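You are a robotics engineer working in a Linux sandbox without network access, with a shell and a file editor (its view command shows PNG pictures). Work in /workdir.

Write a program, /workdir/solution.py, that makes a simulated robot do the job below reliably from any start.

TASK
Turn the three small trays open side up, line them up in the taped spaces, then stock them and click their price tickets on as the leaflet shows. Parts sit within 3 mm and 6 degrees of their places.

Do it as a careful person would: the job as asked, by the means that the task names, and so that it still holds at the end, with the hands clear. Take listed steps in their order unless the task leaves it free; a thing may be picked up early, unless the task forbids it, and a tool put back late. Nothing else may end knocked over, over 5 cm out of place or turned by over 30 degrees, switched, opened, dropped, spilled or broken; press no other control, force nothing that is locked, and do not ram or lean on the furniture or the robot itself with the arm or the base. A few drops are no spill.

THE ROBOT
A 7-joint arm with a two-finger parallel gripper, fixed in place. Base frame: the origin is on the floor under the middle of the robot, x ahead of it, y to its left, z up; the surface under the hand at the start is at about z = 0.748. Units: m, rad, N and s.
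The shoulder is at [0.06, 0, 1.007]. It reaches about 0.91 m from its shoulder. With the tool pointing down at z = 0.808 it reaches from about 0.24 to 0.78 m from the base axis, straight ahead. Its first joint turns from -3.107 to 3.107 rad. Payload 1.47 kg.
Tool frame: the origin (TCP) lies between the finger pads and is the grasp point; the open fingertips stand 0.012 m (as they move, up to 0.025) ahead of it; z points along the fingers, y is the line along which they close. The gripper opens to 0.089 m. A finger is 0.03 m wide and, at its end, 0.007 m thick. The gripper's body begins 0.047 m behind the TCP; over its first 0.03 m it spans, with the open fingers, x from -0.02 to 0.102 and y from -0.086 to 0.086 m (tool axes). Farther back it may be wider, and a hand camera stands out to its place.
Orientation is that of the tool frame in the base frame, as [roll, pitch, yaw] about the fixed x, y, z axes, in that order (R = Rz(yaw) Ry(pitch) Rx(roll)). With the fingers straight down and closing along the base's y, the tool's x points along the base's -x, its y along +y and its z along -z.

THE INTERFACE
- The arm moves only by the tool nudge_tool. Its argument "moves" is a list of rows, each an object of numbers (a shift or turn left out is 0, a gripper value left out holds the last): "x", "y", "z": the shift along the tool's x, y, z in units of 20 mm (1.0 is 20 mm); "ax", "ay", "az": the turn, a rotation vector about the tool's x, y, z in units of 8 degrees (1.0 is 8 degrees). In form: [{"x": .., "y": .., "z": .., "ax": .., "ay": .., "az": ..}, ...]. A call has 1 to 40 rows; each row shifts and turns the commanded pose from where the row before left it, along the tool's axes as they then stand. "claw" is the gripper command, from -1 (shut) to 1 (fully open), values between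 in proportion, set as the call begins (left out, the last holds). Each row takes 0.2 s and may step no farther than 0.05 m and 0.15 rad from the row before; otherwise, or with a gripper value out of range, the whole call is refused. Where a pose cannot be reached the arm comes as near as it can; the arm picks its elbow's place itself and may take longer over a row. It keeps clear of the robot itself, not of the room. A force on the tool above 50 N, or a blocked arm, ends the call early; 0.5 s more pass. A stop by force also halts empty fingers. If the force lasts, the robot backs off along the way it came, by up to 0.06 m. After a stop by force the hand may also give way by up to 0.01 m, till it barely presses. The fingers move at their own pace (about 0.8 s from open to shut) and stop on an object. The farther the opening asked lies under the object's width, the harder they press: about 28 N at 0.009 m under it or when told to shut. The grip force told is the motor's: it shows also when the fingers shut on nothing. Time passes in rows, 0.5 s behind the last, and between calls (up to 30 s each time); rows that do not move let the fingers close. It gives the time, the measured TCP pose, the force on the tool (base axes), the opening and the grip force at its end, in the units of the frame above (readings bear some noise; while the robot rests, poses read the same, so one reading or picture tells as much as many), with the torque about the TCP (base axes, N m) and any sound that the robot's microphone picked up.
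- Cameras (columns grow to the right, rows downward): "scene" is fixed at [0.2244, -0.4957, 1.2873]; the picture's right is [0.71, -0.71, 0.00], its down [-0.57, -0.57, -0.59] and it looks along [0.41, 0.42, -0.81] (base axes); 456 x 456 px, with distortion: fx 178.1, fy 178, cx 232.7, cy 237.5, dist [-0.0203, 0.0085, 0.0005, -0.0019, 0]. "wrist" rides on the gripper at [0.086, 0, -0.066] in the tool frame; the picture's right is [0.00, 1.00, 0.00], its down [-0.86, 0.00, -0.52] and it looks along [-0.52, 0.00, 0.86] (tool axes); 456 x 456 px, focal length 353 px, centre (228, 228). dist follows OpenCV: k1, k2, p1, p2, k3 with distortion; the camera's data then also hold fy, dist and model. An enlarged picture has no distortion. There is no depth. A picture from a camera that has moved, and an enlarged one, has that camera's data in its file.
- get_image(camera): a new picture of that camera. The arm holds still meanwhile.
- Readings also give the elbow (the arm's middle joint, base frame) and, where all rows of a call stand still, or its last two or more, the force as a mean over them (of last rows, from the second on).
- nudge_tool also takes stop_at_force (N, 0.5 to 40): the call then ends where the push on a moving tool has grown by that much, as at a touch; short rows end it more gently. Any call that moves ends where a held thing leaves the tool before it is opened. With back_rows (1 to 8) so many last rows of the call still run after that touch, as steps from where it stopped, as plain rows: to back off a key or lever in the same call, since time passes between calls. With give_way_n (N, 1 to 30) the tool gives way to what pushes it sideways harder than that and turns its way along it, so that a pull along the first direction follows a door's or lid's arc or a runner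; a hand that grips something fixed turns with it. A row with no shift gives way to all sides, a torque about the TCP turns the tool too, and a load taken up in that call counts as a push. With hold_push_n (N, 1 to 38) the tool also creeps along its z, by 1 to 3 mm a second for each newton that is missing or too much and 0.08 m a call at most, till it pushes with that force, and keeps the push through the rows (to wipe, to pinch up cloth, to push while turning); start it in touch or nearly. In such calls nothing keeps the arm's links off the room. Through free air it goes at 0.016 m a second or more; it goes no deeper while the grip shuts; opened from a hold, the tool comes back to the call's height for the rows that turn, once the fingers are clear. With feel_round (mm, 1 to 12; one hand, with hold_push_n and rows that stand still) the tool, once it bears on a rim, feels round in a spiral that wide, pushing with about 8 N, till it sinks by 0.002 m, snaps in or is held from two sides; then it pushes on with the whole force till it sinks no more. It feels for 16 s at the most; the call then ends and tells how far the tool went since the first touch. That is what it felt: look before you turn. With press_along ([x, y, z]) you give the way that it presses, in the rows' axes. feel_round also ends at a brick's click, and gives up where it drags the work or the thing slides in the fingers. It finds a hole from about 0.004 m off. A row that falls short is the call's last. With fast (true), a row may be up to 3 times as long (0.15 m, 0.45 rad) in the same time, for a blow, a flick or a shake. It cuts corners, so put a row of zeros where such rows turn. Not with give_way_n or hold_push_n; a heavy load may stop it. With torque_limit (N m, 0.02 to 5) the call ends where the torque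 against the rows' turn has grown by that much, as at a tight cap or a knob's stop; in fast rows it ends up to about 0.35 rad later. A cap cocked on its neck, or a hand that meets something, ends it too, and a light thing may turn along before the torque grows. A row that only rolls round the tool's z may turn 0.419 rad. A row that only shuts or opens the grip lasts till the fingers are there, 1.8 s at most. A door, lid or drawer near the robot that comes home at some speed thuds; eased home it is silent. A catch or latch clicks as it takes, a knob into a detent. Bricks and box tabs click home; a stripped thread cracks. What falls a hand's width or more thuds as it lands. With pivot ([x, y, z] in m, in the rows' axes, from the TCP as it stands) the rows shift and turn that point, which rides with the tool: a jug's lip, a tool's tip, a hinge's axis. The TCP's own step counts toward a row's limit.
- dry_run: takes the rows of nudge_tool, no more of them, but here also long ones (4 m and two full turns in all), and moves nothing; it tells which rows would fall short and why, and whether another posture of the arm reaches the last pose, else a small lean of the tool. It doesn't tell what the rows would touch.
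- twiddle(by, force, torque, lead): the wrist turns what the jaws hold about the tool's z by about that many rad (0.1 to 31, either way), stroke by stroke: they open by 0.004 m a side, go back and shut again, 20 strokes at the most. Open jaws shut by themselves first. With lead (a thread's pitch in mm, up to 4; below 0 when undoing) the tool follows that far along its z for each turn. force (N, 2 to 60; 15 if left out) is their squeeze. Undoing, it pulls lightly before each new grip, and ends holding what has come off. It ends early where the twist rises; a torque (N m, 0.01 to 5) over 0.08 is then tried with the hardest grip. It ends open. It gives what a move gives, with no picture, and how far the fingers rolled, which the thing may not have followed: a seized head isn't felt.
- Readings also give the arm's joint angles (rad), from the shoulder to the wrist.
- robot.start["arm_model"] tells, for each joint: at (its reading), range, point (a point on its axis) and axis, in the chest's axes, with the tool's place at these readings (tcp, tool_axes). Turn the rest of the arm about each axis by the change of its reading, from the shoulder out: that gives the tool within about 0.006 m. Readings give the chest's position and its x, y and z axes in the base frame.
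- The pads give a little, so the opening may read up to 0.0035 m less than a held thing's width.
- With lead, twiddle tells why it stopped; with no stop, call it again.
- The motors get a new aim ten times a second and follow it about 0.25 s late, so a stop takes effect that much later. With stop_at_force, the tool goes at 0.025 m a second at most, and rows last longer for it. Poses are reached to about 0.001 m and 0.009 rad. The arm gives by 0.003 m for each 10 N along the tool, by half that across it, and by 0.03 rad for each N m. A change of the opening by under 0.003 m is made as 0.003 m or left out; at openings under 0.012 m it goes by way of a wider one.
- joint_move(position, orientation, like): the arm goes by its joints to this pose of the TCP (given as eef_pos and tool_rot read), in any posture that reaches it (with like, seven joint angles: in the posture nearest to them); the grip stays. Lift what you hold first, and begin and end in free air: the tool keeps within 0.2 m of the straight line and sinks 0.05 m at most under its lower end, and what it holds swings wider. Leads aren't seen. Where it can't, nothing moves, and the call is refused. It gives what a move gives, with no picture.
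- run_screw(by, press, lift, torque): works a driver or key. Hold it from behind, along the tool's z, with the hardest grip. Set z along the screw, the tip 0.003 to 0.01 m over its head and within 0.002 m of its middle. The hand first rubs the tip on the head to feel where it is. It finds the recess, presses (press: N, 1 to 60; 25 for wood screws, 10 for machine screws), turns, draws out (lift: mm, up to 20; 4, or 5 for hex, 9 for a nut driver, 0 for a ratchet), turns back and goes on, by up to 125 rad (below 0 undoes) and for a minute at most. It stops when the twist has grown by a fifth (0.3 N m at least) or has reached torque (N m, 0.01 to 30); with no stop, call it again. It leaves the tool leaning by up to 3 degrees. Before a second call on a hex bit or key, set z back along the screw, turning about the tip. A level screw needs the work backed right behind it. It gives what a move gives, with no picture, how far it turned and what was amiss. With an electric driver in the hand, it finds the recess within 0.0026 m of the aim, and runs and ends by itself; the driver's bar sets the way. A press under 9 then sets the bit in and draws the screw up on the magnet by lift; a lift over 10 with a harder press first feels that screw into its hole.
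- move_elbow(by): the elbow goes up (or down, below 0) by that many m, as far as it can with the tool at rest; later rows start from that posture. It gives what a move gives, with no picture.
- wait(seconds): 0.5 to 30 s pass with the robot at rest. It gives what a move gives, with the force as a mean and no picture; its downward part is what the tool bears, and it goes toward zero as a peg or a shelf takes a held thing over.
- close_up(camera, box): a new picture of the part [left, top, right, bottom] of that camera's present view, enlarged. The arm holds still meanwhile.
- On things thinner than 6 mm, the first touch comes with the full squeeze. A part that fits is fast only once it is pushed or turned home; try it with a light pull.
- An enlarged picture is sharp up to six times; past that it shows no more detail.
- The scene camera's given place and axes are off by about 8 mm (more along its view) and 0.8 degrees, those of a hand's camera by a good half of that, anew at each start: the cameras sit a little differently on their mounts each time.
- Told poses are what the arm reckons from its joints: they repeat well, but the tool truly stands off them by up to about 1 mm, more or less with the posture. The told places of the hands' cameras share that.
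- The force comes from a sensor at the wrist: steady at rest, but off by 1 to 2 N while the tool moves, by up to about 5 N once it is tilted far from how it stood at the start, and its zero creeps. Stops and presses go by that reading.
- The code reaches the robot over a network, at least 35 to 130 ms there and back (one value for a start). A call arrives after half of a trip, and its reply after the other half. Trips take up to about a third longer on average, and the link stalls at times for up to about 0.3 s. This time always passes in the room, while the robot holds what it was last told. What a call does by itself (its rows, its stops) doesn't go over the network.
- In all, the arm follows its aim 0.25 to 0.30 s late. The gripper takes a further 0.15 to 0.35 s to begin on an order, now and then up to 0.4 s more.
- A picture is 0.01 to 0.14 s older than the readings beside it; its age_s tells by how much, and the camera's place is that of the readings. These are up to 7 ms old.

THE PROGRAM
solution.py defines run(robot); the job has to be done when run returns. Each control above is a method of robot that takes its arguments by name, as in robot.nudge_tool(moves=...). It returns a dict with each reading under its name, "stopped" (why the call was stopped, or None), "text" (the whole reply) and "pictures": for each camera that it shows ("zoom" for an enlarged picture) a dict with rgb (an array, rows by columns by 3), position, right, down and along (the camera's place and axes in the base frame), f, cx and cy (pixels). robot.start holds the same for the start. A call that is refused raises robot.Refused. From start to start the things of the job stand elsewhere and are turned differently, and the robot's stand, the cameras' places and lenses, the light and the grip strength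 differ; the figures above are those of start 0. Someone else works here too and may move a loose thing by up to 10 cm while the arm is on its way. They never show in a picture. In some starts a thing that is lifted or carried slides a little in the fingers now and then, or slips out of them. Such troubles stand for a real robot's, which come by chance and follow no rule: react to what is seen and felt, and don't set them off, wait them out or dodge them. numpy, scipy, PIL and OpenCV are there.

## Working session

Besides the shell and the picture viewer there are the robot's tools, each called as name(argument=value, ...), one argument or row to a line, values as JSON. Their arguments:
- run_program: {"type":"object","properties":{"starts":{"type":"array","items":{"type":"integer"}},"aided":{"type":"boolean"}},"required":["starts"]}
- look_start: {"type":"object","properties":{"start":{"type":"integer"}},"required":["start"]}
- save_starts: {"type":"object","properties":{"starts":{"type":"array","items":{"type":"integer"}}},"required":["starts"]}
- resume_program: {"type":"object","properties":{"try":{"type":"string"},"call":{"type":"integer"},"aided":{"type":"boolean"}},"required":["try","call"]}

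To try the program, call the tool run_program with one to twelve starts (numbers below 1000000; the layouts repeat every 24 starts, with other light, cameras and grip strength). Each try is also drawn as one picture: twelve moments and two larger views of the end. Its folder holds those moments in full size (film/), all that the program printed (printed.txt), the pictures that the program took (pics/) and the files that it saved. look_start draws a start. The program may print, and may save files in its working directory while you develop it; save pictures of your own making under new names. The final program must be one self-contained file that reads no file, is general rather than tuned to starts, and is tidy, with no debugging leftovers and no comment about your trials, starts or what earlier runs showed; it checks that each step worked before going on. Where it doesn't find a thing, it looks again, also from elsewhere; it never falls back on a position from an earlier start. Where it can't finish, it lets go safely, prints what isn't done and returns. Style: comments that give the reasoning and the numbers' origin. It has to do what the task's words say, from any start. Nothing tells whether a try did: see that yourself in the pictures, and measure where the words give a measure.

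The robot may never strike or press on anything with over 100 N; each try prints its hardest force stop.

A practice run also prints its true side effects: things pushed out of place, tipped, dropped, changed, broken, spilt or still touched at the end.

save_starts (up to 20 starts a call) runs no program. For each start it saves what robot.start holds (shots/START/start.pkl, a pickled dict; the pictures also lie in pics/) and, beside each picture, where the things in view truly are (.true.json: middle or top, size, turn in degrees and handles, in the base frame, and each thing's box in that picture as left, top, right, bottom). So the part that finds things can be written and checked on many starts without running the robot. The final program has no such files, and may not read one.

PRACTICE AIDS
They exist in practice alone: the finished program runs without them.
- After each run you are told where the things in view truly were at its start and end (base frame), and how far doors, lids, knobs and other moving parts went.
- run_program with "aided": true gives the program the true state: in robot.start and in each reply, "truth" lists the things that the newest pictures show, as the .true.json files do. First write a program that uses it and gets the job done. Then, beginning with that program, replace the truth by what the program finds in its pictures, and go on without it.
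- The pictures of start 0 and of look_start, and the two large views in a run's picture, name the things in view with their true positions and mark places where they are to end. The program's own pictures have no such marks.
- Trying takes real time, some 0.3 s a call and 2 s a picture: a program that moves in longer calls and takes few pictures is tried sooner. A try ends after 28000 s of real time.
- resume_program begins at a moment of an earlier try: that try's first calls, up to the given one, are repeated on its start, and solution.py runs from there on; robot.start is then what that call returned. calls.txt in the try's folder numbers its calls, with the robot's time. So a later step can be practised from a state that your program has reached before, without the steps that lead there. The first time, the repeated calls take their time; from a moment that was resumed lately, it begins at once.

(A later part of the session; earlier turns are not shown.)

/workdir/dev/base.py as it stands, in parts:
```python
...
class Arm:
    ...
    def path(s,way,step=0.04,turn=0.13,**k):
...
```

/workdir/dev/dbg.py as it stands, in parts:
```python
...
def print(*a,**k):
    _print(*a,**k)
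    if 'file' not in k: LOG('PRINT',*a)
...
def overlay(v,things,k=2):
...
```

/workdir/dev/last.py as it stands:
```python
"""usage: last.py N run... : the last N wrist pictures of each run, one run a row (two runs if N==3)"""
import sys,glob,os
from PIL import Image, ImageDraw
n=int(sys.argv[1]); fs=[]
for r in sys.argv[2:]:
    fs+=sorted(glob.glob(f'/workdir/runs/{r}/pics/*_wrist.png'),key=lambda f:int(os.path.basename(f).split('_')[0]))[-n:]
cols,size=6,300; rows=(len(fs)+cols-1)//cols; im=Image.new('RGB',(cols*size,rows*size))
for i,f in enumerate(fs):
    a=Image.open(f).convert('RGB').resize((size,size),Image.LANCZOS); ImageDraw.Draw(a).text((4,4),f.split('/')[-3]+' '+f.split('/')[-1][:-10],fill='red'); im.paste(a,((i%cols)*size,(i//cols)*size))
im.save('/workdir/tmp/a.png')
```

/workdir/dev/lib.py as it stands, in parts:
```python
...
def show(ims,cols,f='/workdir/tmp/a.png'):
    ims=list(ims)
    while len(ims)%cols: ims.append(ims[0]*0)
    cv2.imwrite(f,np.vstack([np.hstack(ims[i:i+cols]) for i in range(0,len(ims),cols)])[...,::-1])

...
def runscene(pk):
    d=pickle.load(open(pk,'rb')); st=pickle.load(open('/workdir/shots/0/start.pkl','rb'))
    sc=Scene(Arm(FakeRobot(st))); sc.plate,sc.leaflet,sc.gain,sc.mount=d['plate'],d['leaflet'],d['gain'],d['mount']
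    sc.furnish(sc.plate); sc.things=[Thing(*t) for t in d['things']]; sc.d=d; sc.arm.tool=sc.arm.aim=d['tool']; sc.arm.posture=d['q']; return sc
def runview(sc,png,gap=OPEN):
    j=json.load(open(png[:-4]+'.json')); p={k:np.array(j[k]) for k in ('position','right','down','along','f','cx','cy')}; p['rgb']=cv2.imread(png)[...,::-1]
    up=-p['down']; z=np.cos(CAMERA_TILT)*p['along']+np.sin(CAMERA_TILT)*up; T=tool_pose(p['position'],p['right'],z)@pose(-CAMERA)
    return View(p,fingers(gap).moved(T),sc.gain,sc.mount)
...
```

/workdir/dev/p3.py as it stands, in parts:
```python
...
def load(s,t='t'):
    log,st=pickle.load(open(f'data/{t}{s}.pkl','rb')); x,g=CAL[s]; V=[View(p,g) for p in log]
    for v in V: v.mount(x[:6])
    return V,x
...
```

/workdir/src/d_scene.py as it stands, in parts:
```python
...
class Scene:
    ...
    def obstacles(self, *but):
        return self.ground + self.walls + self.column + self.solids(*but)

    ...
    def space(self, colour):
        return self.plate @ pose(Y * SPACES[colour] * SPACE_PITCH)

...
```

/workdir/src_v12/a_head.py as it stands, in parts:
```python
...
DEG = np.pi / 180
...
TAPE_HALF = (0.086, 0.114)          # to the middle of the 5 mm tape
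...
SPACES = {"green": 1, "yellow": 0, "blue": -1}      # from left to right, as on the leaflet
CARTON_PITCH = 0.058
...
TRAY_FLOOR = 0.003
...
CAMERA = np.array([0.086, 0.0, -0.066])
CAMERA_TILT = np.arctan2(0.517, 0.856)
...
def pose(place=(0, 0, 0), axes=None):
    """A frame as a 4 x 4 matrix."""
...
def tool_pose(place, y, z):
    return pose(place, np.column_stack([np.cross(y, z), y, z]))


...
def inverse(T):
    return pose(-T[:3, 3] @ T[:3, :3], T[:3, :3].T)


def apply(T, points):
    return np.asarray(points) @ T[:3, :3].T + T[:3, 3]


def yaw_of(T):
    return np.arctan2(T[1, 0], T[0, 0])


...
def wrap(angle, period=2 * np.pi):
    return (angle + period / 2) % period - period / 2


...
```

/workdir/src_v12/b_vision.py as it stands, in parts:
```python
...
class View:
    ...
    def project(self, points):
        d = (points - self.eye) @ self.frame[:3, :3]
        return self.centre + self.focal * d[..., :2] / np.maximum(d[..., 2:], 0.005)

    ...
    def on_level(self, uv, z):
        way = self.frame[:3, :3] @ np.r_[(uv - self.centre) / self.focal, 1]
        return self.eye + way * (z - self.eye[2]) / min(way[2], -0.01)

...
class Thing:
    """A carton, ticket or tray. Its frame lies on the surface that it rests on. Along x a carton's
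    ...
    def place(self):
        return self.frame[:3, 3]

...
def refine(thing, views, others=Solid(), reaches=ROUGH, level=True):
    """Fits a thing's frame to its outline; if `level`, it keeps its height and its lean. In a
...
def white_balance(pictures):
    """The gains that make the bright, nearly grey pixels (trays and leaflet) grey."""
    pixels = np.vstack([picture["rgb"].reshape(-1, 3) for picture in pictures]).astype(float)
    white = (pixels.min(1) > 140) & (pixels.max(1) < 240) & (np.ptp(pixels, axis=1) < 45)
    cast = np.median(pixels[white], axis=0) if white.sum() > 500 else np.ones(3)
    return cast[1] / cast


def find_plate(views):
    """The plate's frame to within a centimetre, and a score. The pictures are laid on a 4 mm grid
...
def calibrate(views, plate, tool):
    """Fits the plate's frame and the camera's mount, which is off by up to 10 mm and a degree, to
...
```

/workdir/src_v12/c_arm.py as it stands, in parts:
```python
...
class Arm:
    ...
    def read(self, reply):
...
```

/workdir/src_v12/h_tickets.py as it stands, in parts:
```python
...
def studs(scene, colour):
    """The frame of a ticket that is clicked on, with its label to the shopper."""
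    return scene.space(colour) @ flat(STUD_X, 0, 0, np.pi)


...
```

View /workdir/tmp/a.png

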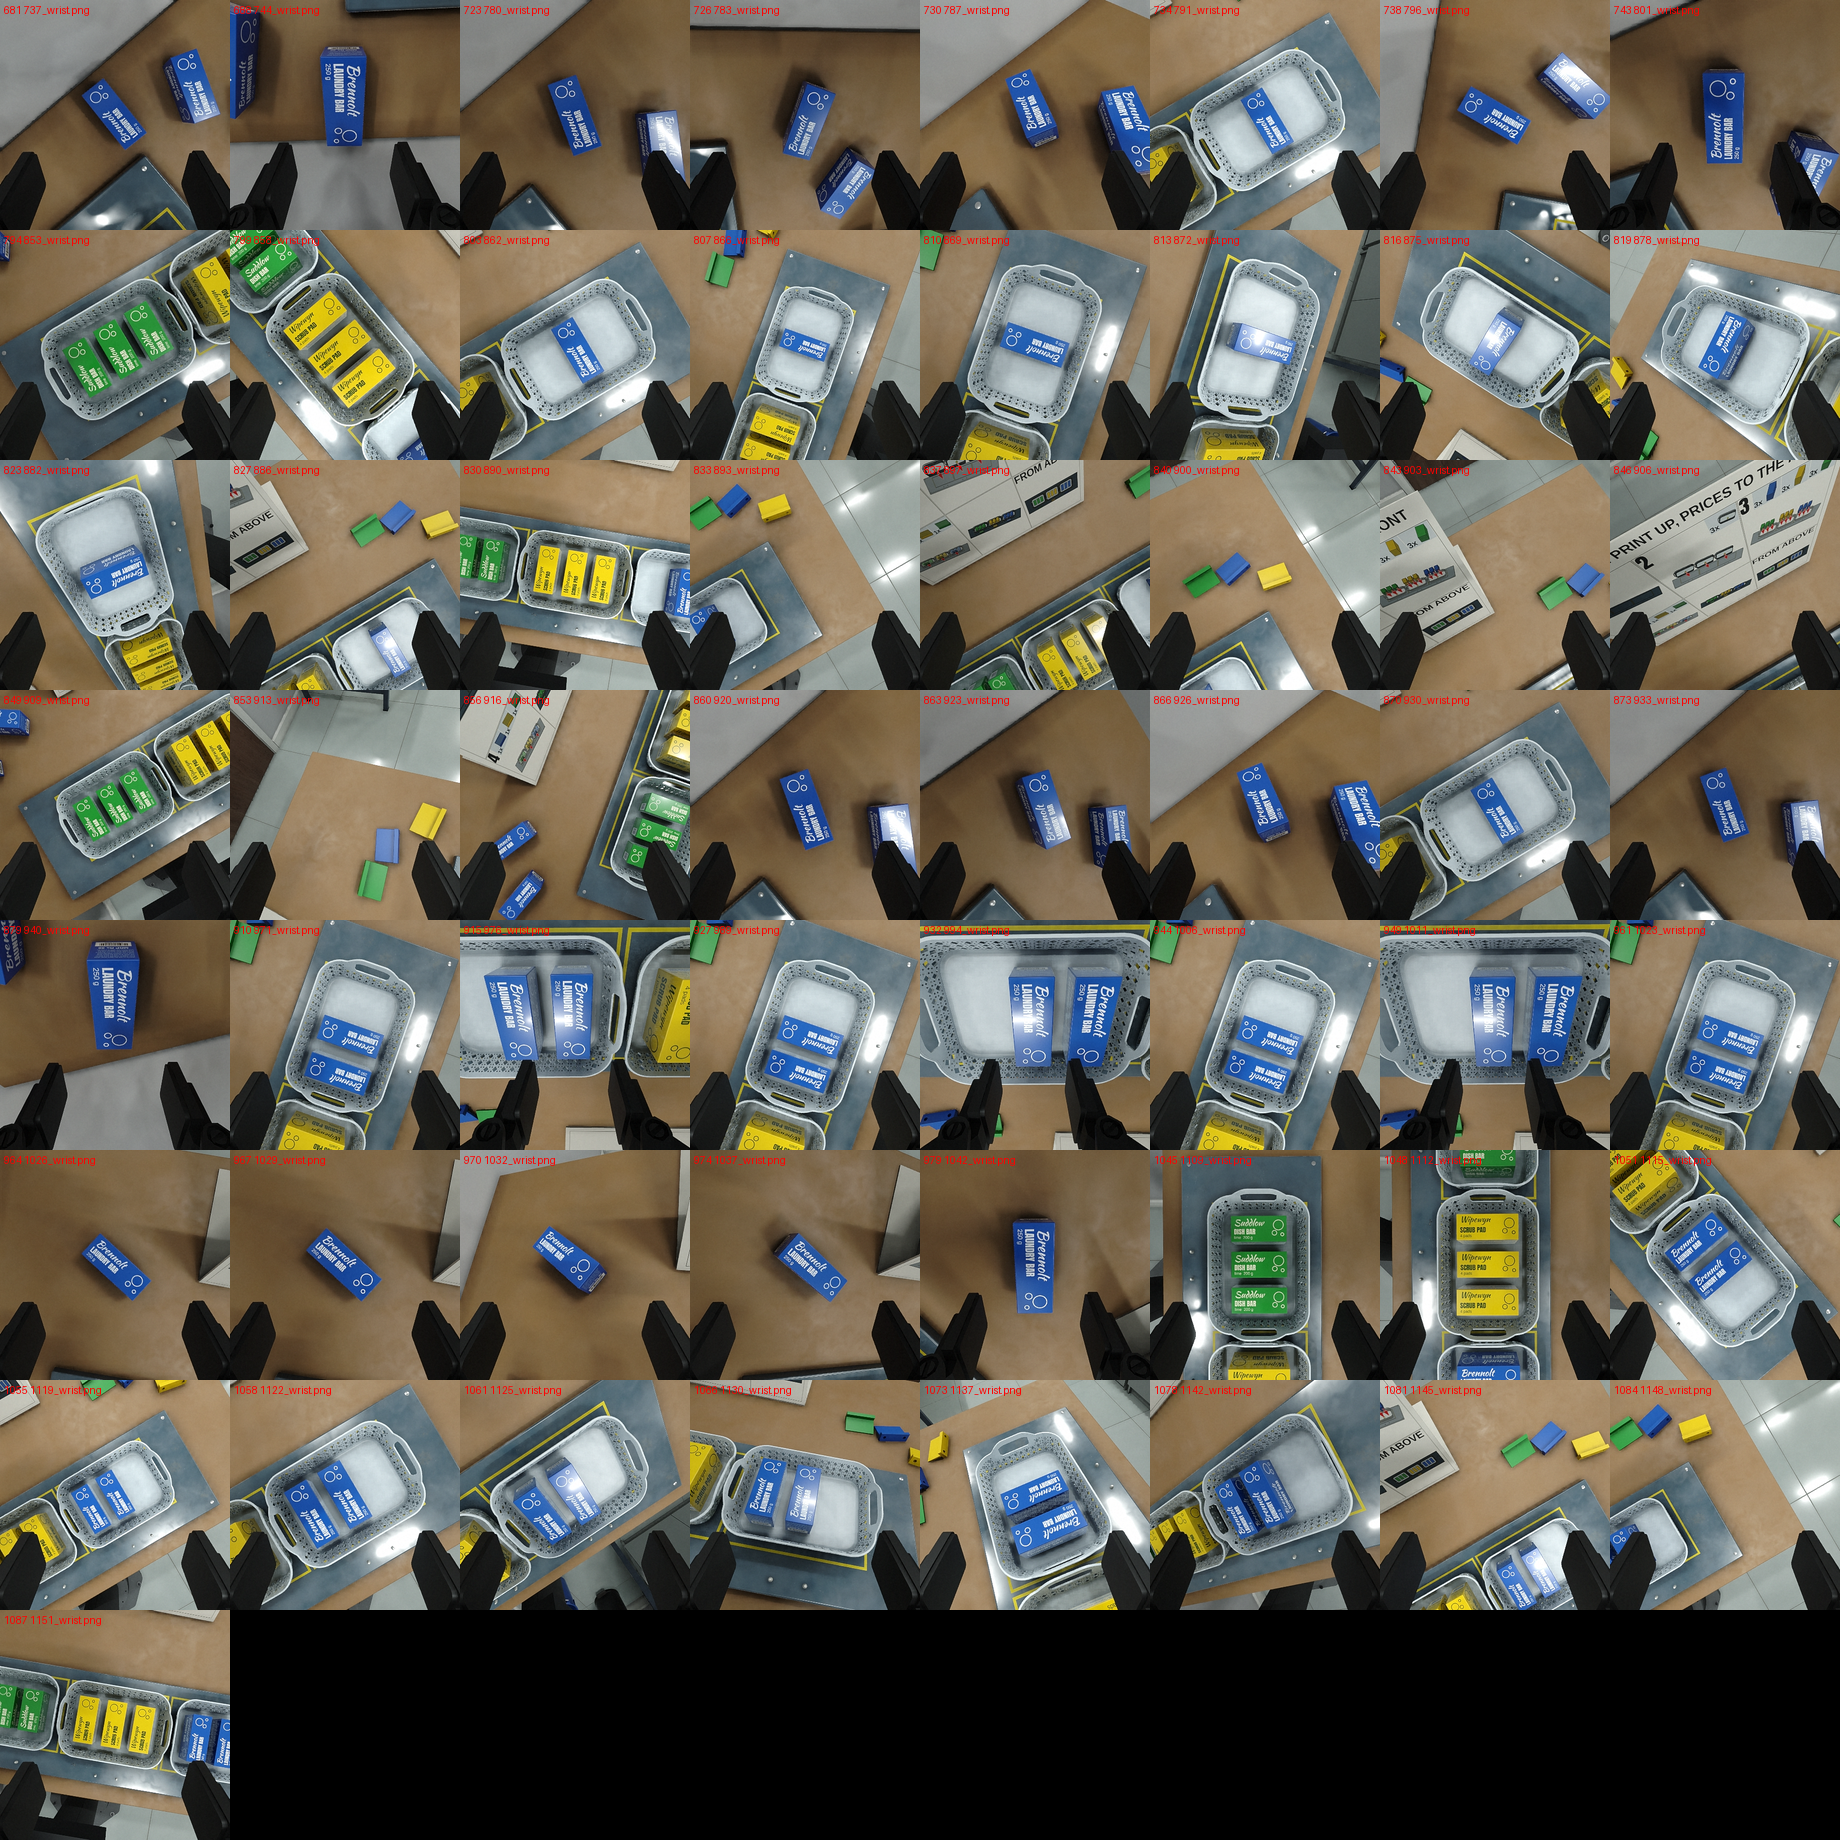

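```bash
cd /workdir && C=blue python tmp/w2.py runs/075_start152/n0076.pkl && python dev/final.py && cp solution.py tmp/final_076.py && diff tmp/final_074.py solution.py
```

```text
runs/075_start152/n0076.pkl
 known yellow carton up [207, -200] 0.99 [0.58 0.89] -> 0.94 [208, -201]
 known blue ticket up [173, -298] 1.0 [1.   0.26] -> 0.99 [173, -300]
[('yellow carton', [207, -200], 0.99, False), ('blue ticket', [173, -300], 0.99, False)]
2572 lines; over 100: 0 max 100
long get_bearings 47
1340,1341c1340,1341
<         fitted anew. One that no longer fits is kept only if its colour is still there and nothing
<         explains that better: a lamp's sheen can hide half of a carton."""
---
>         fitted anew. A lamp's sheen can blot out much of a thing's colour or outline, so it is also
>         kept if one of them is plain (an empty place fits by up to 0.75) and has no better rival."""
1350c1350,1351
<                 if not sure and coloured > (0.3 if fit.quality > 0.6 else 0.7):
---
>                 partly = coloured > (0.3 if fit.quality > 0.6 else 0.7) or fit.quality > 0.8
>                 if partly and not sure:
```

run_program(
  starts=[166,167,168,169,170,171,172,173,174,175,176,177],
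)

```text
start 166: the program ran to its end; ended at 1383 s after 1006 calls; force stops 0; side effects: none; picture: runs/076_start166/film.png
truly, at the start (base frame, m): 
truly, at the end (base frame, m): small basket tray middle [0.401, 0.133, 0.786], turned -90.0 degrees; small basket tray middle [0.4, -0.105, 0.786], turned -90.0 degrees; small basket tray middle [0.401, -0.344, 0.786], turned -90.0 degrees; scrub pad pack middle [0.399, -0.105, 0.786], turned 0.0 degrees; scrub pad pack middle [0.4, -0.163, 0.786], turned 0.0 degrees; scrub pad pack middle [0.399, -0.046, 0.786], turned 0.0 degrees; laundry bar pack middle [0.399, -0.401, 0.782], turned 0.0 degrees; laundry bar pack middle [0.4, -0.343, 0.782], turned 0.0 degrees; laundry bar pack middle [0.399, -0.285, 0.782], turned 0.0 degrees; price ticket middle [0.275, -0.105, 0.781], turned -90.0 degrees; price ticket middle [0.275, -0.343, 0.781], turned -90.0 degrees
All done.

start 167: the program ran to its end; ended at 1487 s after 1052 calls; force stops 0; side effects: none; picture: runs/076_start167/film.png
truly, at the start (base frame, m): 
truly, at the end (base frame, m): small basket tray middle [0.45, 0.233, 0.786], turned -90.0 degrees; small basket tray middle [0.45, -0.005, 0.786], turned -90.0 degrees; small basket tray middle [0.45, -0.243, 0.786], turned -90.0 degrees; scrub pad pack middle [0.45, -0.063, 0.786], turned 0.0 degrees; laundry bar pack middle [0.449, -0.3, 0.782], turned 0.0 degrees; laundry bar pack middle [0.451, -0.184, 0.782], turned 0.0 degrees; laundry bar pack middle [0.45, -0.242, 0.782], turned 0.0 degrees; price ticket middle [0.325, 0.233, 0.781], turned -90.0 degrees; price ticket middle [0.325, -0.005, 0.781], turned -90.0 degrees;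 price ticket middle [0.325, -0.243, 0.781], turned -90.0 degrees
All done.

start 168: the program ran to its end; ended at 1778 s after 1251 calls; force stops 0; side effects: none; picture: runs/076_start168/film.png
truly, at the start (base frame, m): 
truly, at the end (base frame, m): small basket tray middle [0.401, 0.133, 0.786], turned -90.0 degrees; small basket tray middle [0.4, -0.104, 0.786], turned -90.0 degrees; small basket tray middle [0.401, -0.342, 0.786], turned -90.0 degrees; dish bar pack middle [0.401, 0.133, 0.779], turned 0.0 degrees; dish bar pack middle [0.4, 0.191, 0.779], turned 0.0 degrees; dish bar pack middle [0.4, 0.075, 0.779], turned 0.0 degrees; scrub pad pack middle [0.4, -0.105, 0.786], turned 0.0 degrees; scrub pad pack middle [0.401, -0.047, 0.786], turned 0.0 degrees; scrub pad pack middle [0.4, -0.162, 0.786], turned 0.0 degrees; laundry bar pack middle [0.4, -0.401, 0.782], turned 0.0 degrees; laundry bar pack middle [0.402, -0.285, 0.782], turned 0.0 degrees; laundry bar pack middle [0.401, -0.343, 0.782], turned 0.0 degrees; price ticket middle [0.275, 0.133, 0.781], turned -90.0 degrees; price ticket middle [0.275, -0.105, 0.781], turned -90.0 degrees; price ticket middle [0.275, -0.343, 0.781], turned -90.0 degrees
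Trying to stock the yellow cartons: the fingers missed the yellow carton.
Trying to click the green ticket on: the held thing left the tool; the commanded pose is now the measured one.
Trying to click the green ticket on: stopped in row 5: the held thing left the tool; the commanded pose is now the measured one.
All done.

start 169: the program ran to its end; ended at 1545 s after 1147 calls; force stops 0; side effects: none; picture: runs/076_start169/film.png
truly, at the start (base frame, m): 
truly, at the end (base frame, m): small basket tray middle [0.401, 0.233, 0.786], turned -90.0 degrees; small basket tray middle [0.401, -0.005, 0.786], turned -90.0 degrees; small basket tray middle [0.401, -0.244, 0.786], turned -90.0 degrees; dish bar pack middle [0.4, 0.176, 0.779], turned 0.0 degrees; dish bar pack middle [0.402, 0.233, 0.779], turned 0.0 degrees; dish bar pack middle [0.4, 0.292, 0.779], turned 0.0 degrees; scrub pad pack middle [0.4, -0.005, 0.786], turned 0.0 degrees; scrub pad pack middle [0.401, 0.054, 0.786], turned 0.0 degrees; scrub pad pack middle [0.4, -0.063, 0.786], turned 0.0 degrees; laundry bar pack middle [0.401, -0.301, 0.782], turned 0.0 degrees; laundry bar pack middle [0.4, -0.185, 0.782], turned 0.0 degrees; laundry bar pack middle [0.4, -0.242, 0.782], turned 0.0 degrees; price ticket middle [0.275, 0.233, 0.781], turned -90.0 degrees; price ticket middle [0.275, -0.243, 0.781], turned -90.0 degrees
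Trying to click the yellow ticket on: no clear way there.
All done.

start 170: the program ran to its end; ended at 1525 s after 1072 calls; force stops 0; side effects: none; picture: runs/076_start170/film.png
truly, at the start (base frame, m): 
truly, at the end (base frame, m): small basket tray middle [0.4, 0.234, 0.786], turned -90.0 degrees; small basket tray middle [0.4, -0.005, 0.786], turned -90.0 degrees; small basket tray middle [0.401, -0.243, 0.786], turned -90.0 degrees; dish bar pack middle [0.4, 0.176, 0.779], turned 0.0 degrees; dish bar pack middle [0.4, 0.234, 0.779], turned 0.0 degrees; dish bar pack middle [0.4, 0.292, 0.779], turned 0.0 degrees; scrub pad pack middle [0.399, -0.004, 0.786], turned 0.0 degrees; scrub pad pack middle [0.401, 0.054, 0.786], turned 0.0 degrees; scrub pad pack middle [0.401, -0.062, 0.786], turned 0.0 degrees; laundry bar pack middle [0.401, -0.301, 0.782], turned 0.0 degrees; laundry bar pack middle [0.401, -0.185, 0.782], turned 0.0 degrees; laundry bar pack middle [0.402, -0.243, 0.782], turned 0.0 degrees; price ticket middle [0.275, 0.233, 0.781], turned -90.0 degrees; price ticket middle [0.275, -0.243, 0.781], turned -90.0 degrees
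All done.

start 171: the program ran to its end; ended at 1432 s after 993 calls; force stops 0; side effects: none; picture: runs/076_start171/film.png
truly, at the start (base frame, m): 
truly, at the end (base frame, m): small basket tray middle [0.451, -0.055, 0.786], turned -90.0 degrees; small basket tray middle [0.451, -0.293, 0.786], turned -90.0 degrees; scrub pad pack middle [0.451, -0.055, 0.786], turned 0.0 degrees; scrub pad pack middle [0.451, -0.113, 0.786], turned 0.0 degrees; laundry bar pack middle [0.45, -0.352, 0.782], turned 0.0 degrees; laundry bar pack middle [0.45, -0.236, 0.782], turned 0.0 degrees; laundry bar pack middle [0.451, -0.293, 0.782], turned 0.0 degrees; price ticket middle [0.325, 0.183, 0.781], turned -90.0 degrees; price ticket middle [0.325, -0.055, 0.781], turned -90.0 degrees; price ticket middle [0.325, -0.293, 0.781], turned -90.0 degrees
Trying to slide the tray for the yellow cartons up to the studs: the fingers found nothing to press on.
All done.

start 172: the program ran to its end; ended at 1653 s after 1205 calls; force stops 0; side effects: none; picture: runs/076_start172/film.png
truly, at the start (base frame, m): 
truly, at the end (base frame, m): small basket tray middle [0.401, 0.333, 0.786], turned -90.0 degrees; small basket tray middle [0.401, 0.096, 0.786], turned -90.0 degrees; small basket tray middle [0.401, -0.142, 0.786], turned -90.0 degrees; dish bar pack middle [0.4, 0.391, 0.779], turned 0.0 degrees; dish bar pack middle [0.4, 0.333, 0.779], turned 0.0 degrees; dish bar pack middle [0.401, 0.276, 0.779], turned 1.0 degrees; scrub pad pack middle [0.401, 0.096, 0.786], turned 0.0 degrees; scrub pad pack middle [0.401, 0.154, 0.786], turned 0.0 degrees; scrub pad pack middle [0.402, 0.038, 0.786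], turned 0.0 degrees; laundry bar pack middle [0.402, -0.201, 0.782], turned 0.0 degrees; laundry bar pack middle [0.4, -0.084, 0.782], turned 0.0 degrees; laundry bar pack middle [0.402, -0.142, 0.782], turned 1.0 degrees; price ticket middle [0.275, -0.143, 0.781], turned -90.0 degrees
Trying to stock the green cartons: the fingers met something at the green carton.
All done.

start 173: the program ran to its end; ended at 1472 s after 1068 calls; force stops 0; side effects: none; picture: runs/076_start173/film.png
truly, at the start (base frame, m): 
truly, at the end (base frame, m): small basket tray middle [0.401, 0.083, 0.786], turned -90.0 degrees; small basket tray middle [0.401, -0.155, 0.786], turned -90.0 degrees; small basket tray middle [0.401, -0.393, 0.786], turned -90.0 degrees; dish bar pack middle [0.401, 0.083, 0.779], turned 0.0 degrees; dish bar pack middle [0.401, 0.025, 0.779], turned 0.0 degrees; dish bar pack middle [0.402, 0.141, 0.779], turned 0.0 degrees; scrub pad pack middle [0.401, -0.155, 0.786], turned 0.0 degrees; scrub pad pack middle [0.401, -0.097, 0.786], turned 0.0 degrees; scrub pad pack middle [0.401, -0.213, 0.786], turned 0.0 degrees; laundry bar pack middle [0.402, -0.451, 0.782], turned 0.0 degrees; laundry bar pack middle [0.402, -0.335, 0.782], turned 0.0 degrees; laundry bar pack middle [0.4, -0.393, 0.782], turned 0.0 degrees; price ticket middle [0.275, 0.083, 0.781], turned -90.0 degrees; price ticket middle [0.275, -0.155, 0.781], turned -90.0 degrees; price ticket middle [0.275, -0.393, 0.781], turned -90.0 degrees
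All done.

start 174: the program ran to its end; ended at 1677 s after 1141 calls; force stops 0; side effects: none; picture: runs/076_start174/film.png
truly, at the start (base frame, m): 
truly, at the end (base frame, m): small basket tray middle [0.399, 0.231, 0.786], turned -90.0 degrees; small basket tray middle [0.4, -0.006, 0.786], turned -90.0 degrees; small basket tray middle [0.4, -0.241, 0.786], turned -90.0 degrees; dish bar pack middle [0.399, 0.232, 0.779], turned 0.0 degrees; dish bar pack middle [0.4, 0.291, 0.779], turned 0.0 degrees; dish bar pack middle [0.4, 0.174, 0.779], turned 0.0 degrees; scrub pad pack middle [0.399, -0.004, 0.786], turned 0.0 degrees; scrub pad pack middle [0.399, 0.054, 0.786], turned 0.0 degrees; scrub pad pack middle [0.399, -0.062, 0.786], turned 0.0 degrees; laundry bar pack middle [0.4, -0.184, 0.782], turned 0.0 degrees; laundry bar pack middle [0.4, -0.241, 0.782], turned 0.0 degrees; laundry bar pack middle [0.4, -0.299, 0.782], turned 0.0 degrees; price ticket middle [0.275, -0.005, 0.781], turned -90.0 degrees; price ticket middle [0.275, -0.243, 0.781], turned -90.0 degrees
All done.

start 175: the program ran to its end; ended at 1468 s after 1095 calls; force stops 0; side effects: none; picture: runs/076_start175/film.png
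truly, at the start (base frame, m): 
truly, at the end (base frame, m): small basket tray middle [0.45, -0.105, 0.786], turned -90.0 degrees; small basket tray middle [0.45, -0.343, 0.786], turned -90.0 degrees; scrub pad pack middle [0.45, -0.106, 0.786], turned 0.0 degrees; scrub pad pack middle [0.45, -0.163, 0.786], turned 0.0 degrees; laundry bar pack middle [0.451, -0.401, 0.782], turned 0.0 degrees; laundry bar pack middle [0.45, -0.285, 0.782], turned 0.0 degrees; laundry bar pack middle [0.45, -0.344, 0.782], turned 0.0 degrees; price ticket middle [0.325, 0.133, 0.781], turned -90.0 degrees; price ticket middle [0.325, -0.105, 0.781], turned -90.0 degrees; price ticket middle [0.325, -0.343, 0.781], turned -90.0 degrees
Trying to stock the green cartons: the held thing left the tool; the commanded pose is now the measured one.
Trying to stock the yellow cartons: the fingers met something at the yellow carton.
Trying to click the blue ticket on: stopped in row 5: the held thing left the tool; the commanded pose is now the measured one.
All done.

start 176: the program ran to its end; ended at 1373 s after 1038 calls; force stops 0; side effects: none; picture: runs/076_start176/film.png
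truly, at the start (base frame, m): 
truly, at the end (base frame, m): small basket tray middle [0.401, 0.334, 0.786], turned -90.0 degrees; small basket tray middle [0.399, 0.095, 0.786], turned -90.0 degrees; small basket tray middle [0.399, -0.142, 0.786], turned -90.0 degrees; dish bar pack middle [0.4, 0.393, 0.779], turned 0.0 degrees; dish bar pack middle [0.4, 0.277, 0.779], turned 0.0 degrees; dish bar pack middle [0.401, 0.335, 0.779], turned 0.0 degrees; scrub pad pack middle [0.399, 0.039, 0.786], turned 0.0 degrees; scrub pad pack middle [0.399, 0.154, 0.786], turned 0.0 degrees; scrub pad pack middle [0.4, 0.096, 0.786], turned 0.0 degrees; laundry bar pack middle [0.399, -0.199, 0.782], turned 0.0 degrees; laundry bar pack middle [0.4, -0.083, 0.782], turned 0.0 degrees; laundry bar pack middle [0.4, -0.142, 0.782], turned -1.0 degrees; price ticket middle [0.275, 0.333, 0.781], turned -90.0 degrees; price ticket middle [0.275, -0.143, 0.781], turned -90.0 degrees
Trying to stock the green cartons: the green carton has slipped.
Trying to stock the yellow cartons: the yellow carton has slipped.
All done.

start 177: the program ran to its end; ended at 1544 s after 1124 calls; force stops 0; side effects: none; picture: runs/076_start177/film.png
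truly, at the start (base frame, m): 
truly, at the end (base frame, m): small basket tray middle [0.4, 0.134, 0.786], turned -90.0 degrees; small basket tray middle [0.399, -0.104, 0.786], turned -90.0 degrees; small basket tray middle [0.4, -0.343, 0.786], turned -90.0 degrees; scrub pad pack middle [0.399, -0.162, 0.786], turned 0.0 degrees; laundry bar pack middle [0.4, -0.401, 0.782], turned 0.0 degrees; laundry bar pack middle [0.399, -0.284, 0.782], turned 0.0 degrees; laundry bar pack middle [0.4, -0.342, 0.782], turned 0.0 degrees; price ticket middle [0.275, -0.343, 0.781], turned -90.0 degrees
Trying to click the green ticket on: the green ticket met something.
All done.
```

```bash
cd /workdir && python dev/last.py 3 $(ls runs | grep ^076_)
```

```text
(no output)
```

View /workdir/tmp/a.png

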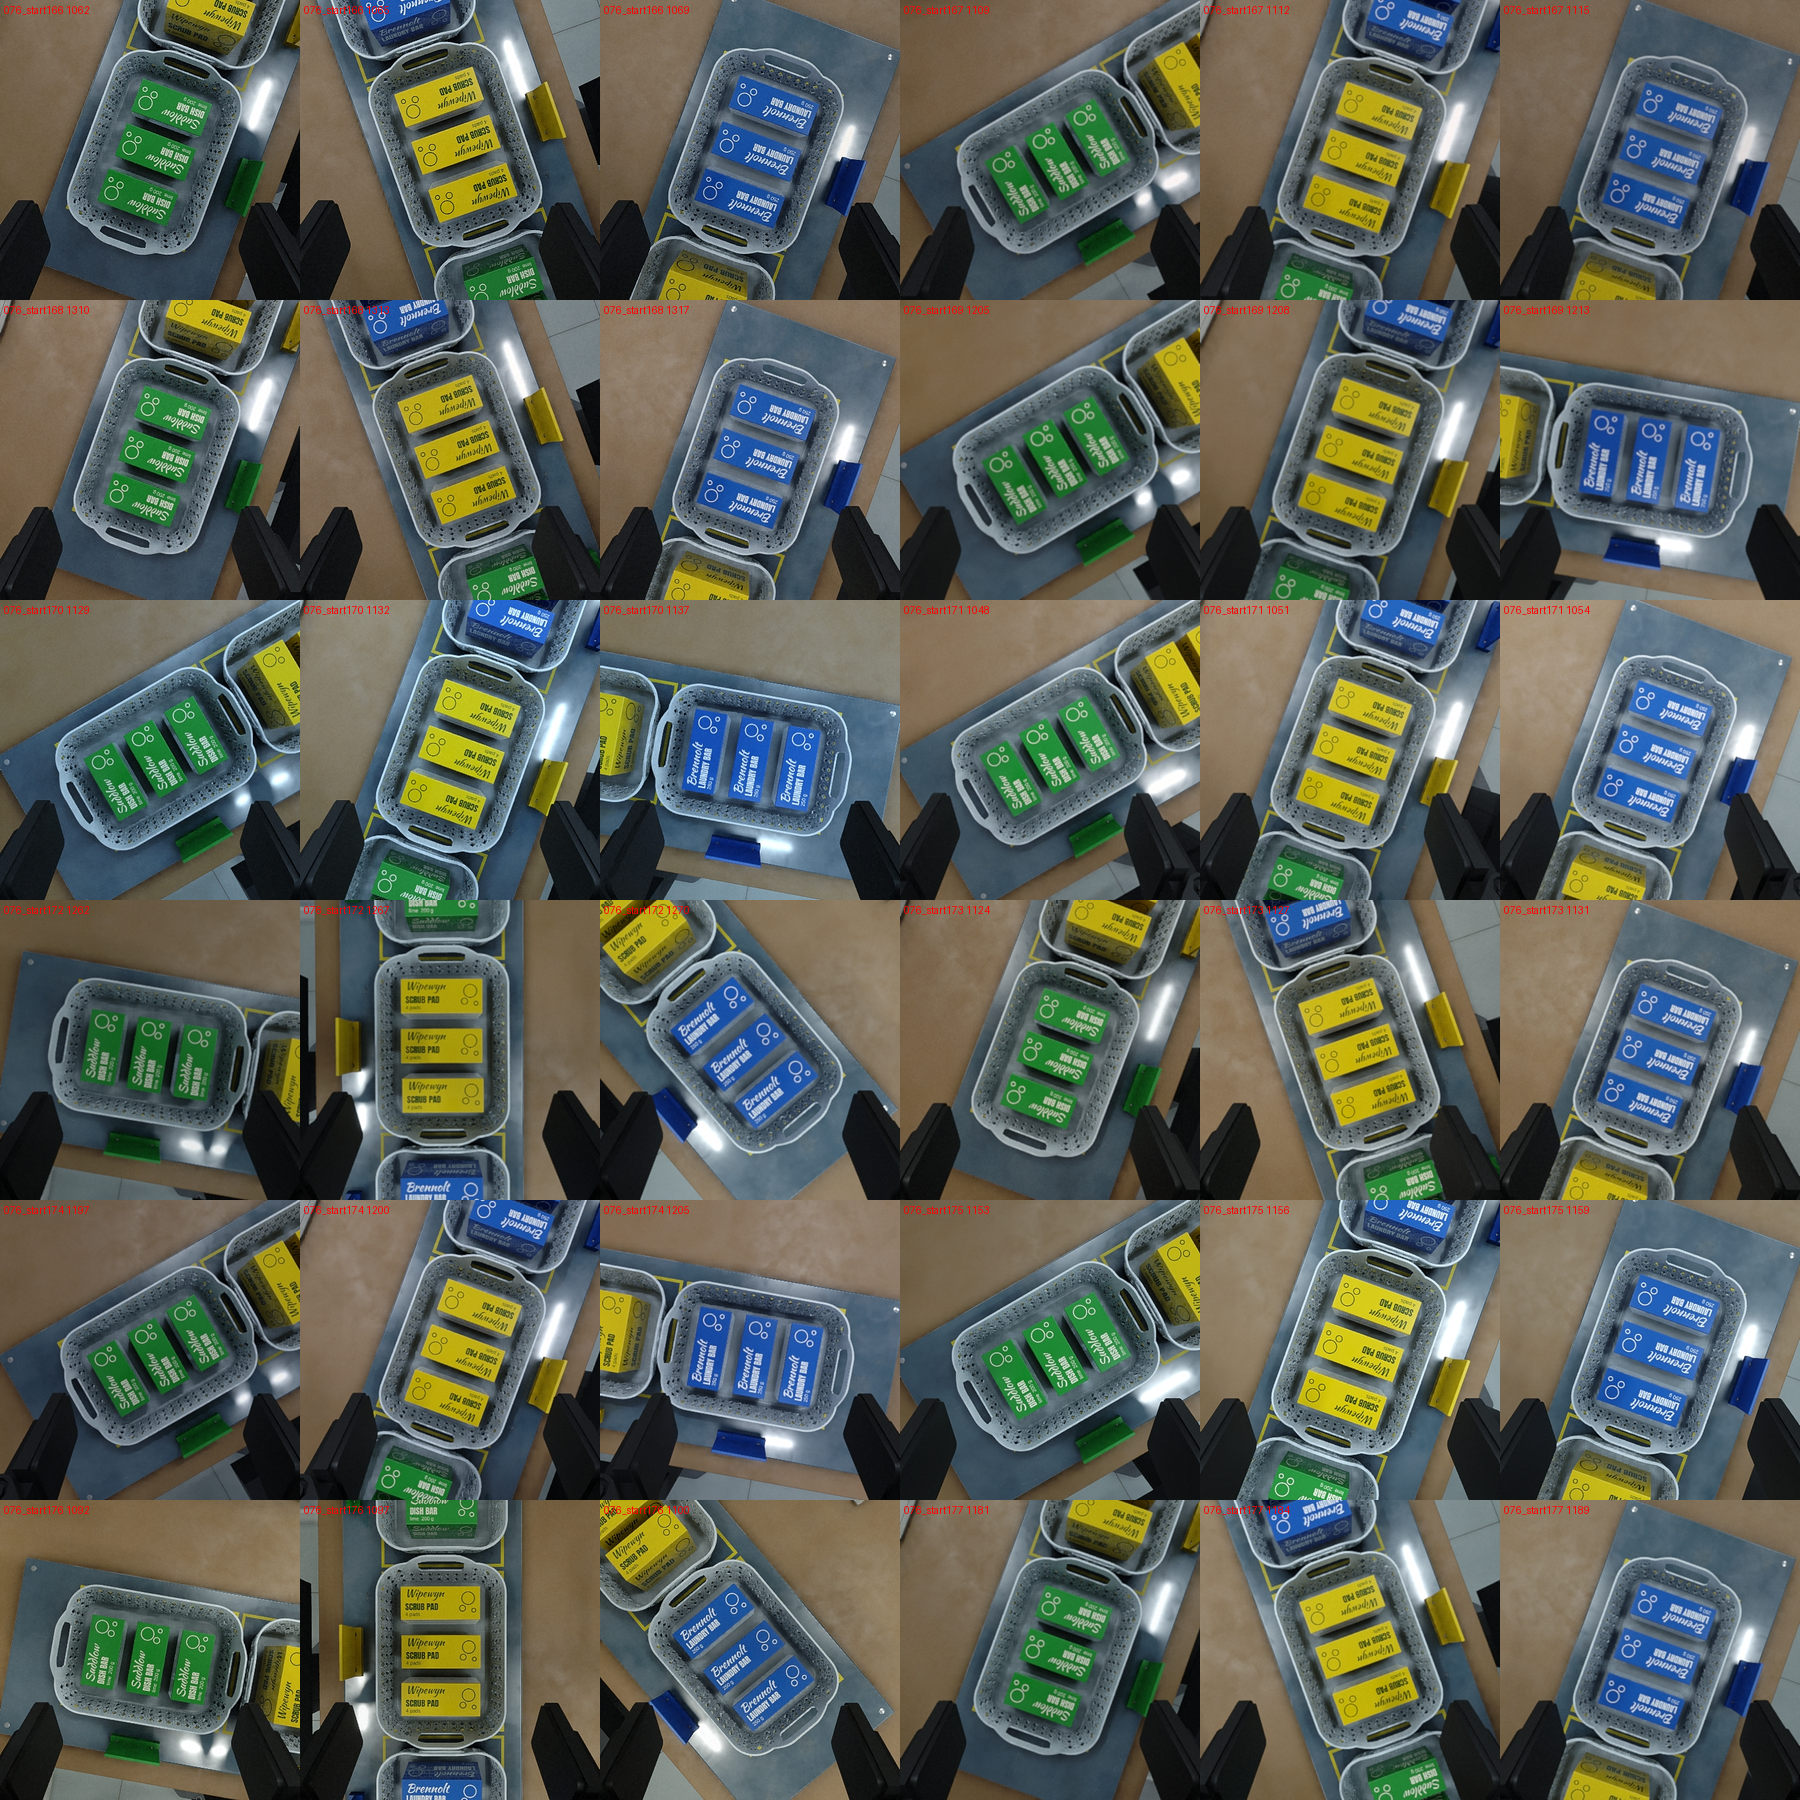

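```bash
cd /workdir && cat > tmp/z3.py <<'EOF'
exec(open('dev/lib.py').read())
run='runs/'+sys.argv[1]
js=sorted(glob.glob(run+'/pics/*_wrist.json'),key=lambda f:int(os.path.basename(f).split('_')[0]))[1:]
ns=[int(l.split()[0]) for l in open(run+'/calls.txt') if 'get_image' in l][-len(js):]
sc=runscene('runs/075_start152/n0076.pkl'); sc.things=[]; sc.mount=np.zeros(6)
sc.gain=white_balance([{'rgb':cv2.imread(f[:-5]+'.png')[...,::-1]} for f in js[:3]])
V=[runview(sc,f[:-5]+'.png') for f in js[:8]]
score,pl=find_plate(V[:3]); j=json.load(open(js[0])); z=np.cos(CAMERA_TILT)*np.array(j['along'])-np.sin(CAMERA_TILT)*np.array(j['down'])
pl,m,miss=calibrate(V,pl,tool_pose(np.array(j['position']),np.array(j['right']),z)@pose(-CAMERA)); print(round(score,3),pl[:3,3]*1e3,yaw_of(pl)/DEG,m*1e3,round(miss,3))
sc.plate,sc.mount=pl,m
for n,f in zip(ns,js):
    v=runview(sc,f[:-5]+'.png'); p=v.on_level(v.centre,pl[2,3])
    for c in SPACES:
        if np.linalg.norm((p-sc.space(c)[:3,3])[:2])<0.03 and 0.3<np.linalg.norm(v.eye-p)<0.41 and n>150:
            t=refine(Thing('tray',c,'up',sc.space(c)),[v],reaches=(0.004,0.0015,0.001))
            print(n,c,(inverse(sc.space(c))@t.frame)[:2,3]*1e3,t.place[:2]*1e3,round(wrap(yaw_of(t.frame)-yaw_of(pl))/DEG,2),round(t.quality,2))
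EOF
python tmp/z3.py 076_start174
```

```text
1.175 [400.89  -4.15 756.68] 0.16472582213656092 [-5.32  0.24 -7.11 -2.45 -3.68 -2.33] 0.256
151 yellow [1.37 0.36] [402.26  -3.78] 5.33 0.0
173 yellow [-0.    2.28] [400.88  -1.87] 0.05 1.0
176 green [-3.1   1.74] [397.1  235.58] 3.02 0.0
195 green [-1.34  1.74] [398.86 235.59] 0.05 1.0
200 blue [-1.52 -0.16] [ 400.05 -242.32] -2.63 0.0
221 blue [-0.06  2.76] [ 401.5  -239.39] -0.22 1.0
225 green [-1.01  1.63] [399.19 235.48] 0.04 1.0
239 green [-0.   -1.18] [400.21 232.68] -0.2 1.0
242 yellow [0.26 0.92] [401.15  -3.23] -0.08 1.0
254 yellow [-0.82  0.08] [400.07  -4.07] -0.06 1.0
257 blue [0.04 1.91] [ 401.61 -240.23] -0.36 1.0
269 blue [-0.46 -0.01] [ 401.12 -242.15] -0.36 1.0
294 green [-0.14 -1.02] [400.07 232.83] -0.28 1.0
323 green [-1.15 -0.51] [399.06 233.34] -0.17 1.0
354 green [-1.03 -0.65] [399.18 233.2 ] -0.16 1.0
383 green [-1.1  -0.22] [399.11 233.63] -0.16 1.0
413 green [-1.09 -0.4 ] [399.11 233.45] -0.16 1.0
440 green [-1.04 -0.23] [399.17 233.61] -0.15 1.0
443 yellow [-1.14  1.21] [399.75  -2.94] 0.08 1.0
457 yellow [-0.29 -1.61] [400.61  -5.76] -0.34 1.0
487 yellow [-0.74 -0.19] [400.15  -4.34] -0.2 1.0
518 yellow [-0.54 -0.2 ] [400.35  -4.35] -0.2 1.0
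550 yellow [-0.39 -0.43] [400.5   -4.58] -0.19 1.0
555 blue [-0.69 -0.16] [ 400.88 -242.31] -0.37 1.0
593 blue [-0.67  0.09] [ 400.91 -242.06] -0.36 1.0
643 blue [-0.32  0.21] [ 401.25 -241.94] -0.35 1.0
681 blue [-0.4  0.2] [ 401.17 -241.94] -0.34 1.0
1132 green [-1.12 -0.1 ] [399.08 233.75] -0.19 1.0
1135 yellow [-0.68 -0.21] [400.21  -4.36] -0.21 0.99
1140 blue [-0.5   0.05] [ 401.07 -242.1 ] -0.33 1.0
```

```bash
cd /workdir && cat >> tmp/z3.py <<'EOF'
ims=[]
for c,f in zip(SPACES,js[-3:]):
    v=runview(sc,f[:-5]+'.png'); T=[refine(Thing('tray',c,'up',sc.space(c)),[v],reaches=(0.004,0.0015,0.001))]
    sc.things=T[:]
    T.append(refine(Thing('ticket',c,'up',studs(sc,c)),[v],reaches=(0.004,0.0015,0.001)))
    T+=[refine(Thing('carton',c,'up',sc.space(c)@pose((0,k*CARTON_PITCH,TRAY_FLOOR))),[v],sc.obstacles(),reaches=(0.004,0.0015,0.001)) for k in (1,0,-1)]
    print(c,[(t.kind,np.round(t.place[:2]*1e3,1).tolist(),round(t.quality,2)) for t in T])
    im=overlay(v,T,2)
    for c2 in SPACES:
        a,b=TAPE_HALF
        pts=np.vstack([np.linspace(p,q,60) for p,q in (((-a,-b,0),(a,-b,0)),((a,-b,0),(a,b,0)),((a,b,0),(-a,b,0)),((-a,b,0),(-a,-b,0)))])
        for u in v.project(apply(sc.space(c2),pts))*2: cv2.circle(im,(int(u[0]),int(u[1])),1,(0,0,255),-1)
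    ims.append(im)
show([ims[0],ims[2]],2)
EOF
python tmp/z3.py 076_start174 | tail -3; python tmp/z3.py 076_start170 | tail -3;  python tmp/z3.py 076_start174 >/dev/null; grep -n "^def refine" -A48 src/b_vision.py
```

```text
green [('tray', [399.1, 233.7], 1.0), ('ticket', [274.4, 235.1], 0.99), ('carton', [399.6, 292.9], 0.98), ('carton', [399.0, 234.3], 0.99), ('carton', [399.8, 176.7], 0.98)]
yellow [('tray', [400.2, -4.4], 0.99), ('ticket', [275.6, -3.7], 1.0), ('carton', [399.3, 54.7], 1.0), ('carton', [399.6, -2.9], 1.0), ('carton', [400.1, -61.0], 1.0)]
blue [('tray', [401.1, -242.1], 1.0), ('ticket', [275.9, -243.8], 1.0), ('carton', [400.3, -184.4], 1.0), ('carton', [400.7, -242.1], 1.0), ('carton', [400.8, -299.5], 0.98)]
green [('tray', [401.0, 234.1], 1.0), ('ticket', [275.6, 233.7], 1.0), ('carton', [400.6, 292.1], 0.99), ('carton', [400.9, 234.4], 1.0), ('carton', [401.1, 176.3], 0.99)]
yellow [('tray', [401.4, -4.7], 1.0), ('ticket', [276.1, -4.3], 1.0), ('carton', [402.2, 54.3], 1.0), ('carton', [400.4, -4.0], 1.0), ('carton', [401.6, -61.5], 1.0)]
blue [('tray', [401.7, -242.7], 1.0), ('ticket', [275.9, -242.4], 1.0), ('carton', [401.3, -184.9], 0.99), ('carton', [402.2, -242.3], 1.0), ('carton', [401.8, -300.2], 1.0)]
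270:def refine(thing, views, others=Solid(), reaches=ROUGH, level=True):
271-    """Fits a thing's frame to its outline; if `level`, it keeps its height and its lean. In a
272-    blurred picture the whole outline may lie up to 0.8 px in or out, so that is fitted too. The
273-    thing's quality becomes the share of the visible outline that lies on an edge."""
274-    free = [0, 1, 5, 6] if level else list(range(7))
275-
276-    def motion(x):
277-        step = np.zeros(7)
278-        step[free] = x
279-        return shifted(about(thing.place, step[3:6] / 0.04), step[:3])
280-
281-    def misses(x):      # in pixels; a weak pull holds what the edges leave free
282-        T, swell = motion(x), 0.8 * np.tanh(x[-1] / 0.0005)
283-        return np.concatenate([view.off_line(apply(T, at), uv, normal) + swell
284-                               for view, at, uv, normal, _, _ in seen] + [x / 0.01])
285-
286-    for reach in reaches:
287-        seen = [(view, *edges_of(thing, view, reach, others)) for view in views]
288-        if sum(len(s[1]) for s in seen) < 12:
289-            return replace(thing, quality=0.0)
290-        scale = max(0.4, reach / views[0].pixel(thing.place) / 4)
291-        fit = least_squares(misses, np.zeros(len(free)), loss="cauchy", f_scale=scale,
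292-                            x_scale=1e-3, ftol=1e-4)
293-        thing = replace(thing, frame=motion(fit.x) @ thing.frame)
294-    # Told poses are true to about a millimetre, so each of several views may shift by that much;
295-    # but not for a tray, whose lean would go unnoticed then.
296-    sway = 0.0012 if len(views) > 1 and thing.kind != "tray" else 0
297-    pixel, (_, _, _, normals, visible, whole) = views[0].pixel(thing.place), zip(*seen)
298-    shifts = np.array(list(product(np.linspace(-sway, sway, 5) / pixel, repeat=2)))
299-    by_view = np.split(fit.fun, np.cumsum([len(normal) for normal in normals]))
300-    on_edge = sum((np.abs(miss - shifts @ normal.T) < max(1.0, 0.0007 / pixel)).sum(1).max()
301-                  for miss, normal in zip(by_view, normals))
302-    return replace(thing, quality=float(on_edge / max(sum(visible), 0.5 * max(whole))))
303-
304-
305-def match(thing, view, evidence, reach, hollow=False):
306-    """Tries the thing at every yaw, within `reach` of its place. The score is the evidence inside
307-    its outline (if hollow, just inside) less that in a 5 mm band around it. Gives the best
308-    (score, thing) of each half turn."""
309-    radius, step = (0.16, 3) if thing.kind == "tray" else (0.075, 10)
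310-    rise = {"tray": 0.045, "carton": 0.03, "ticket": 0.01}[thing.kind] * Z     # of its outline
311-    pixel, middle = view.pixel(thing.place + rise), view.project(thing.place + rise)
312-    shrink = max(1, round(0.002 / pixel))
313-    band = disc(max(2, 0.005 / pixel / shrink))
314-    half, slack = (int(length / pixel / shrink) + 2 for length in (radius, reach))
315-    origin, size = np.round(middle - (half + slack) * shrink), 2 * (half + slack)
316-    # What is out of sight counts as 0.4: a little against the thing, inside and in the band.
317-    known = np.float32((evidence - 0.4) * view.clear)
318-    window = cv2.resize(cv2.warpAffine(known, np.c_[np.eye(2), -origin], (size * shrink,) * 2),
```

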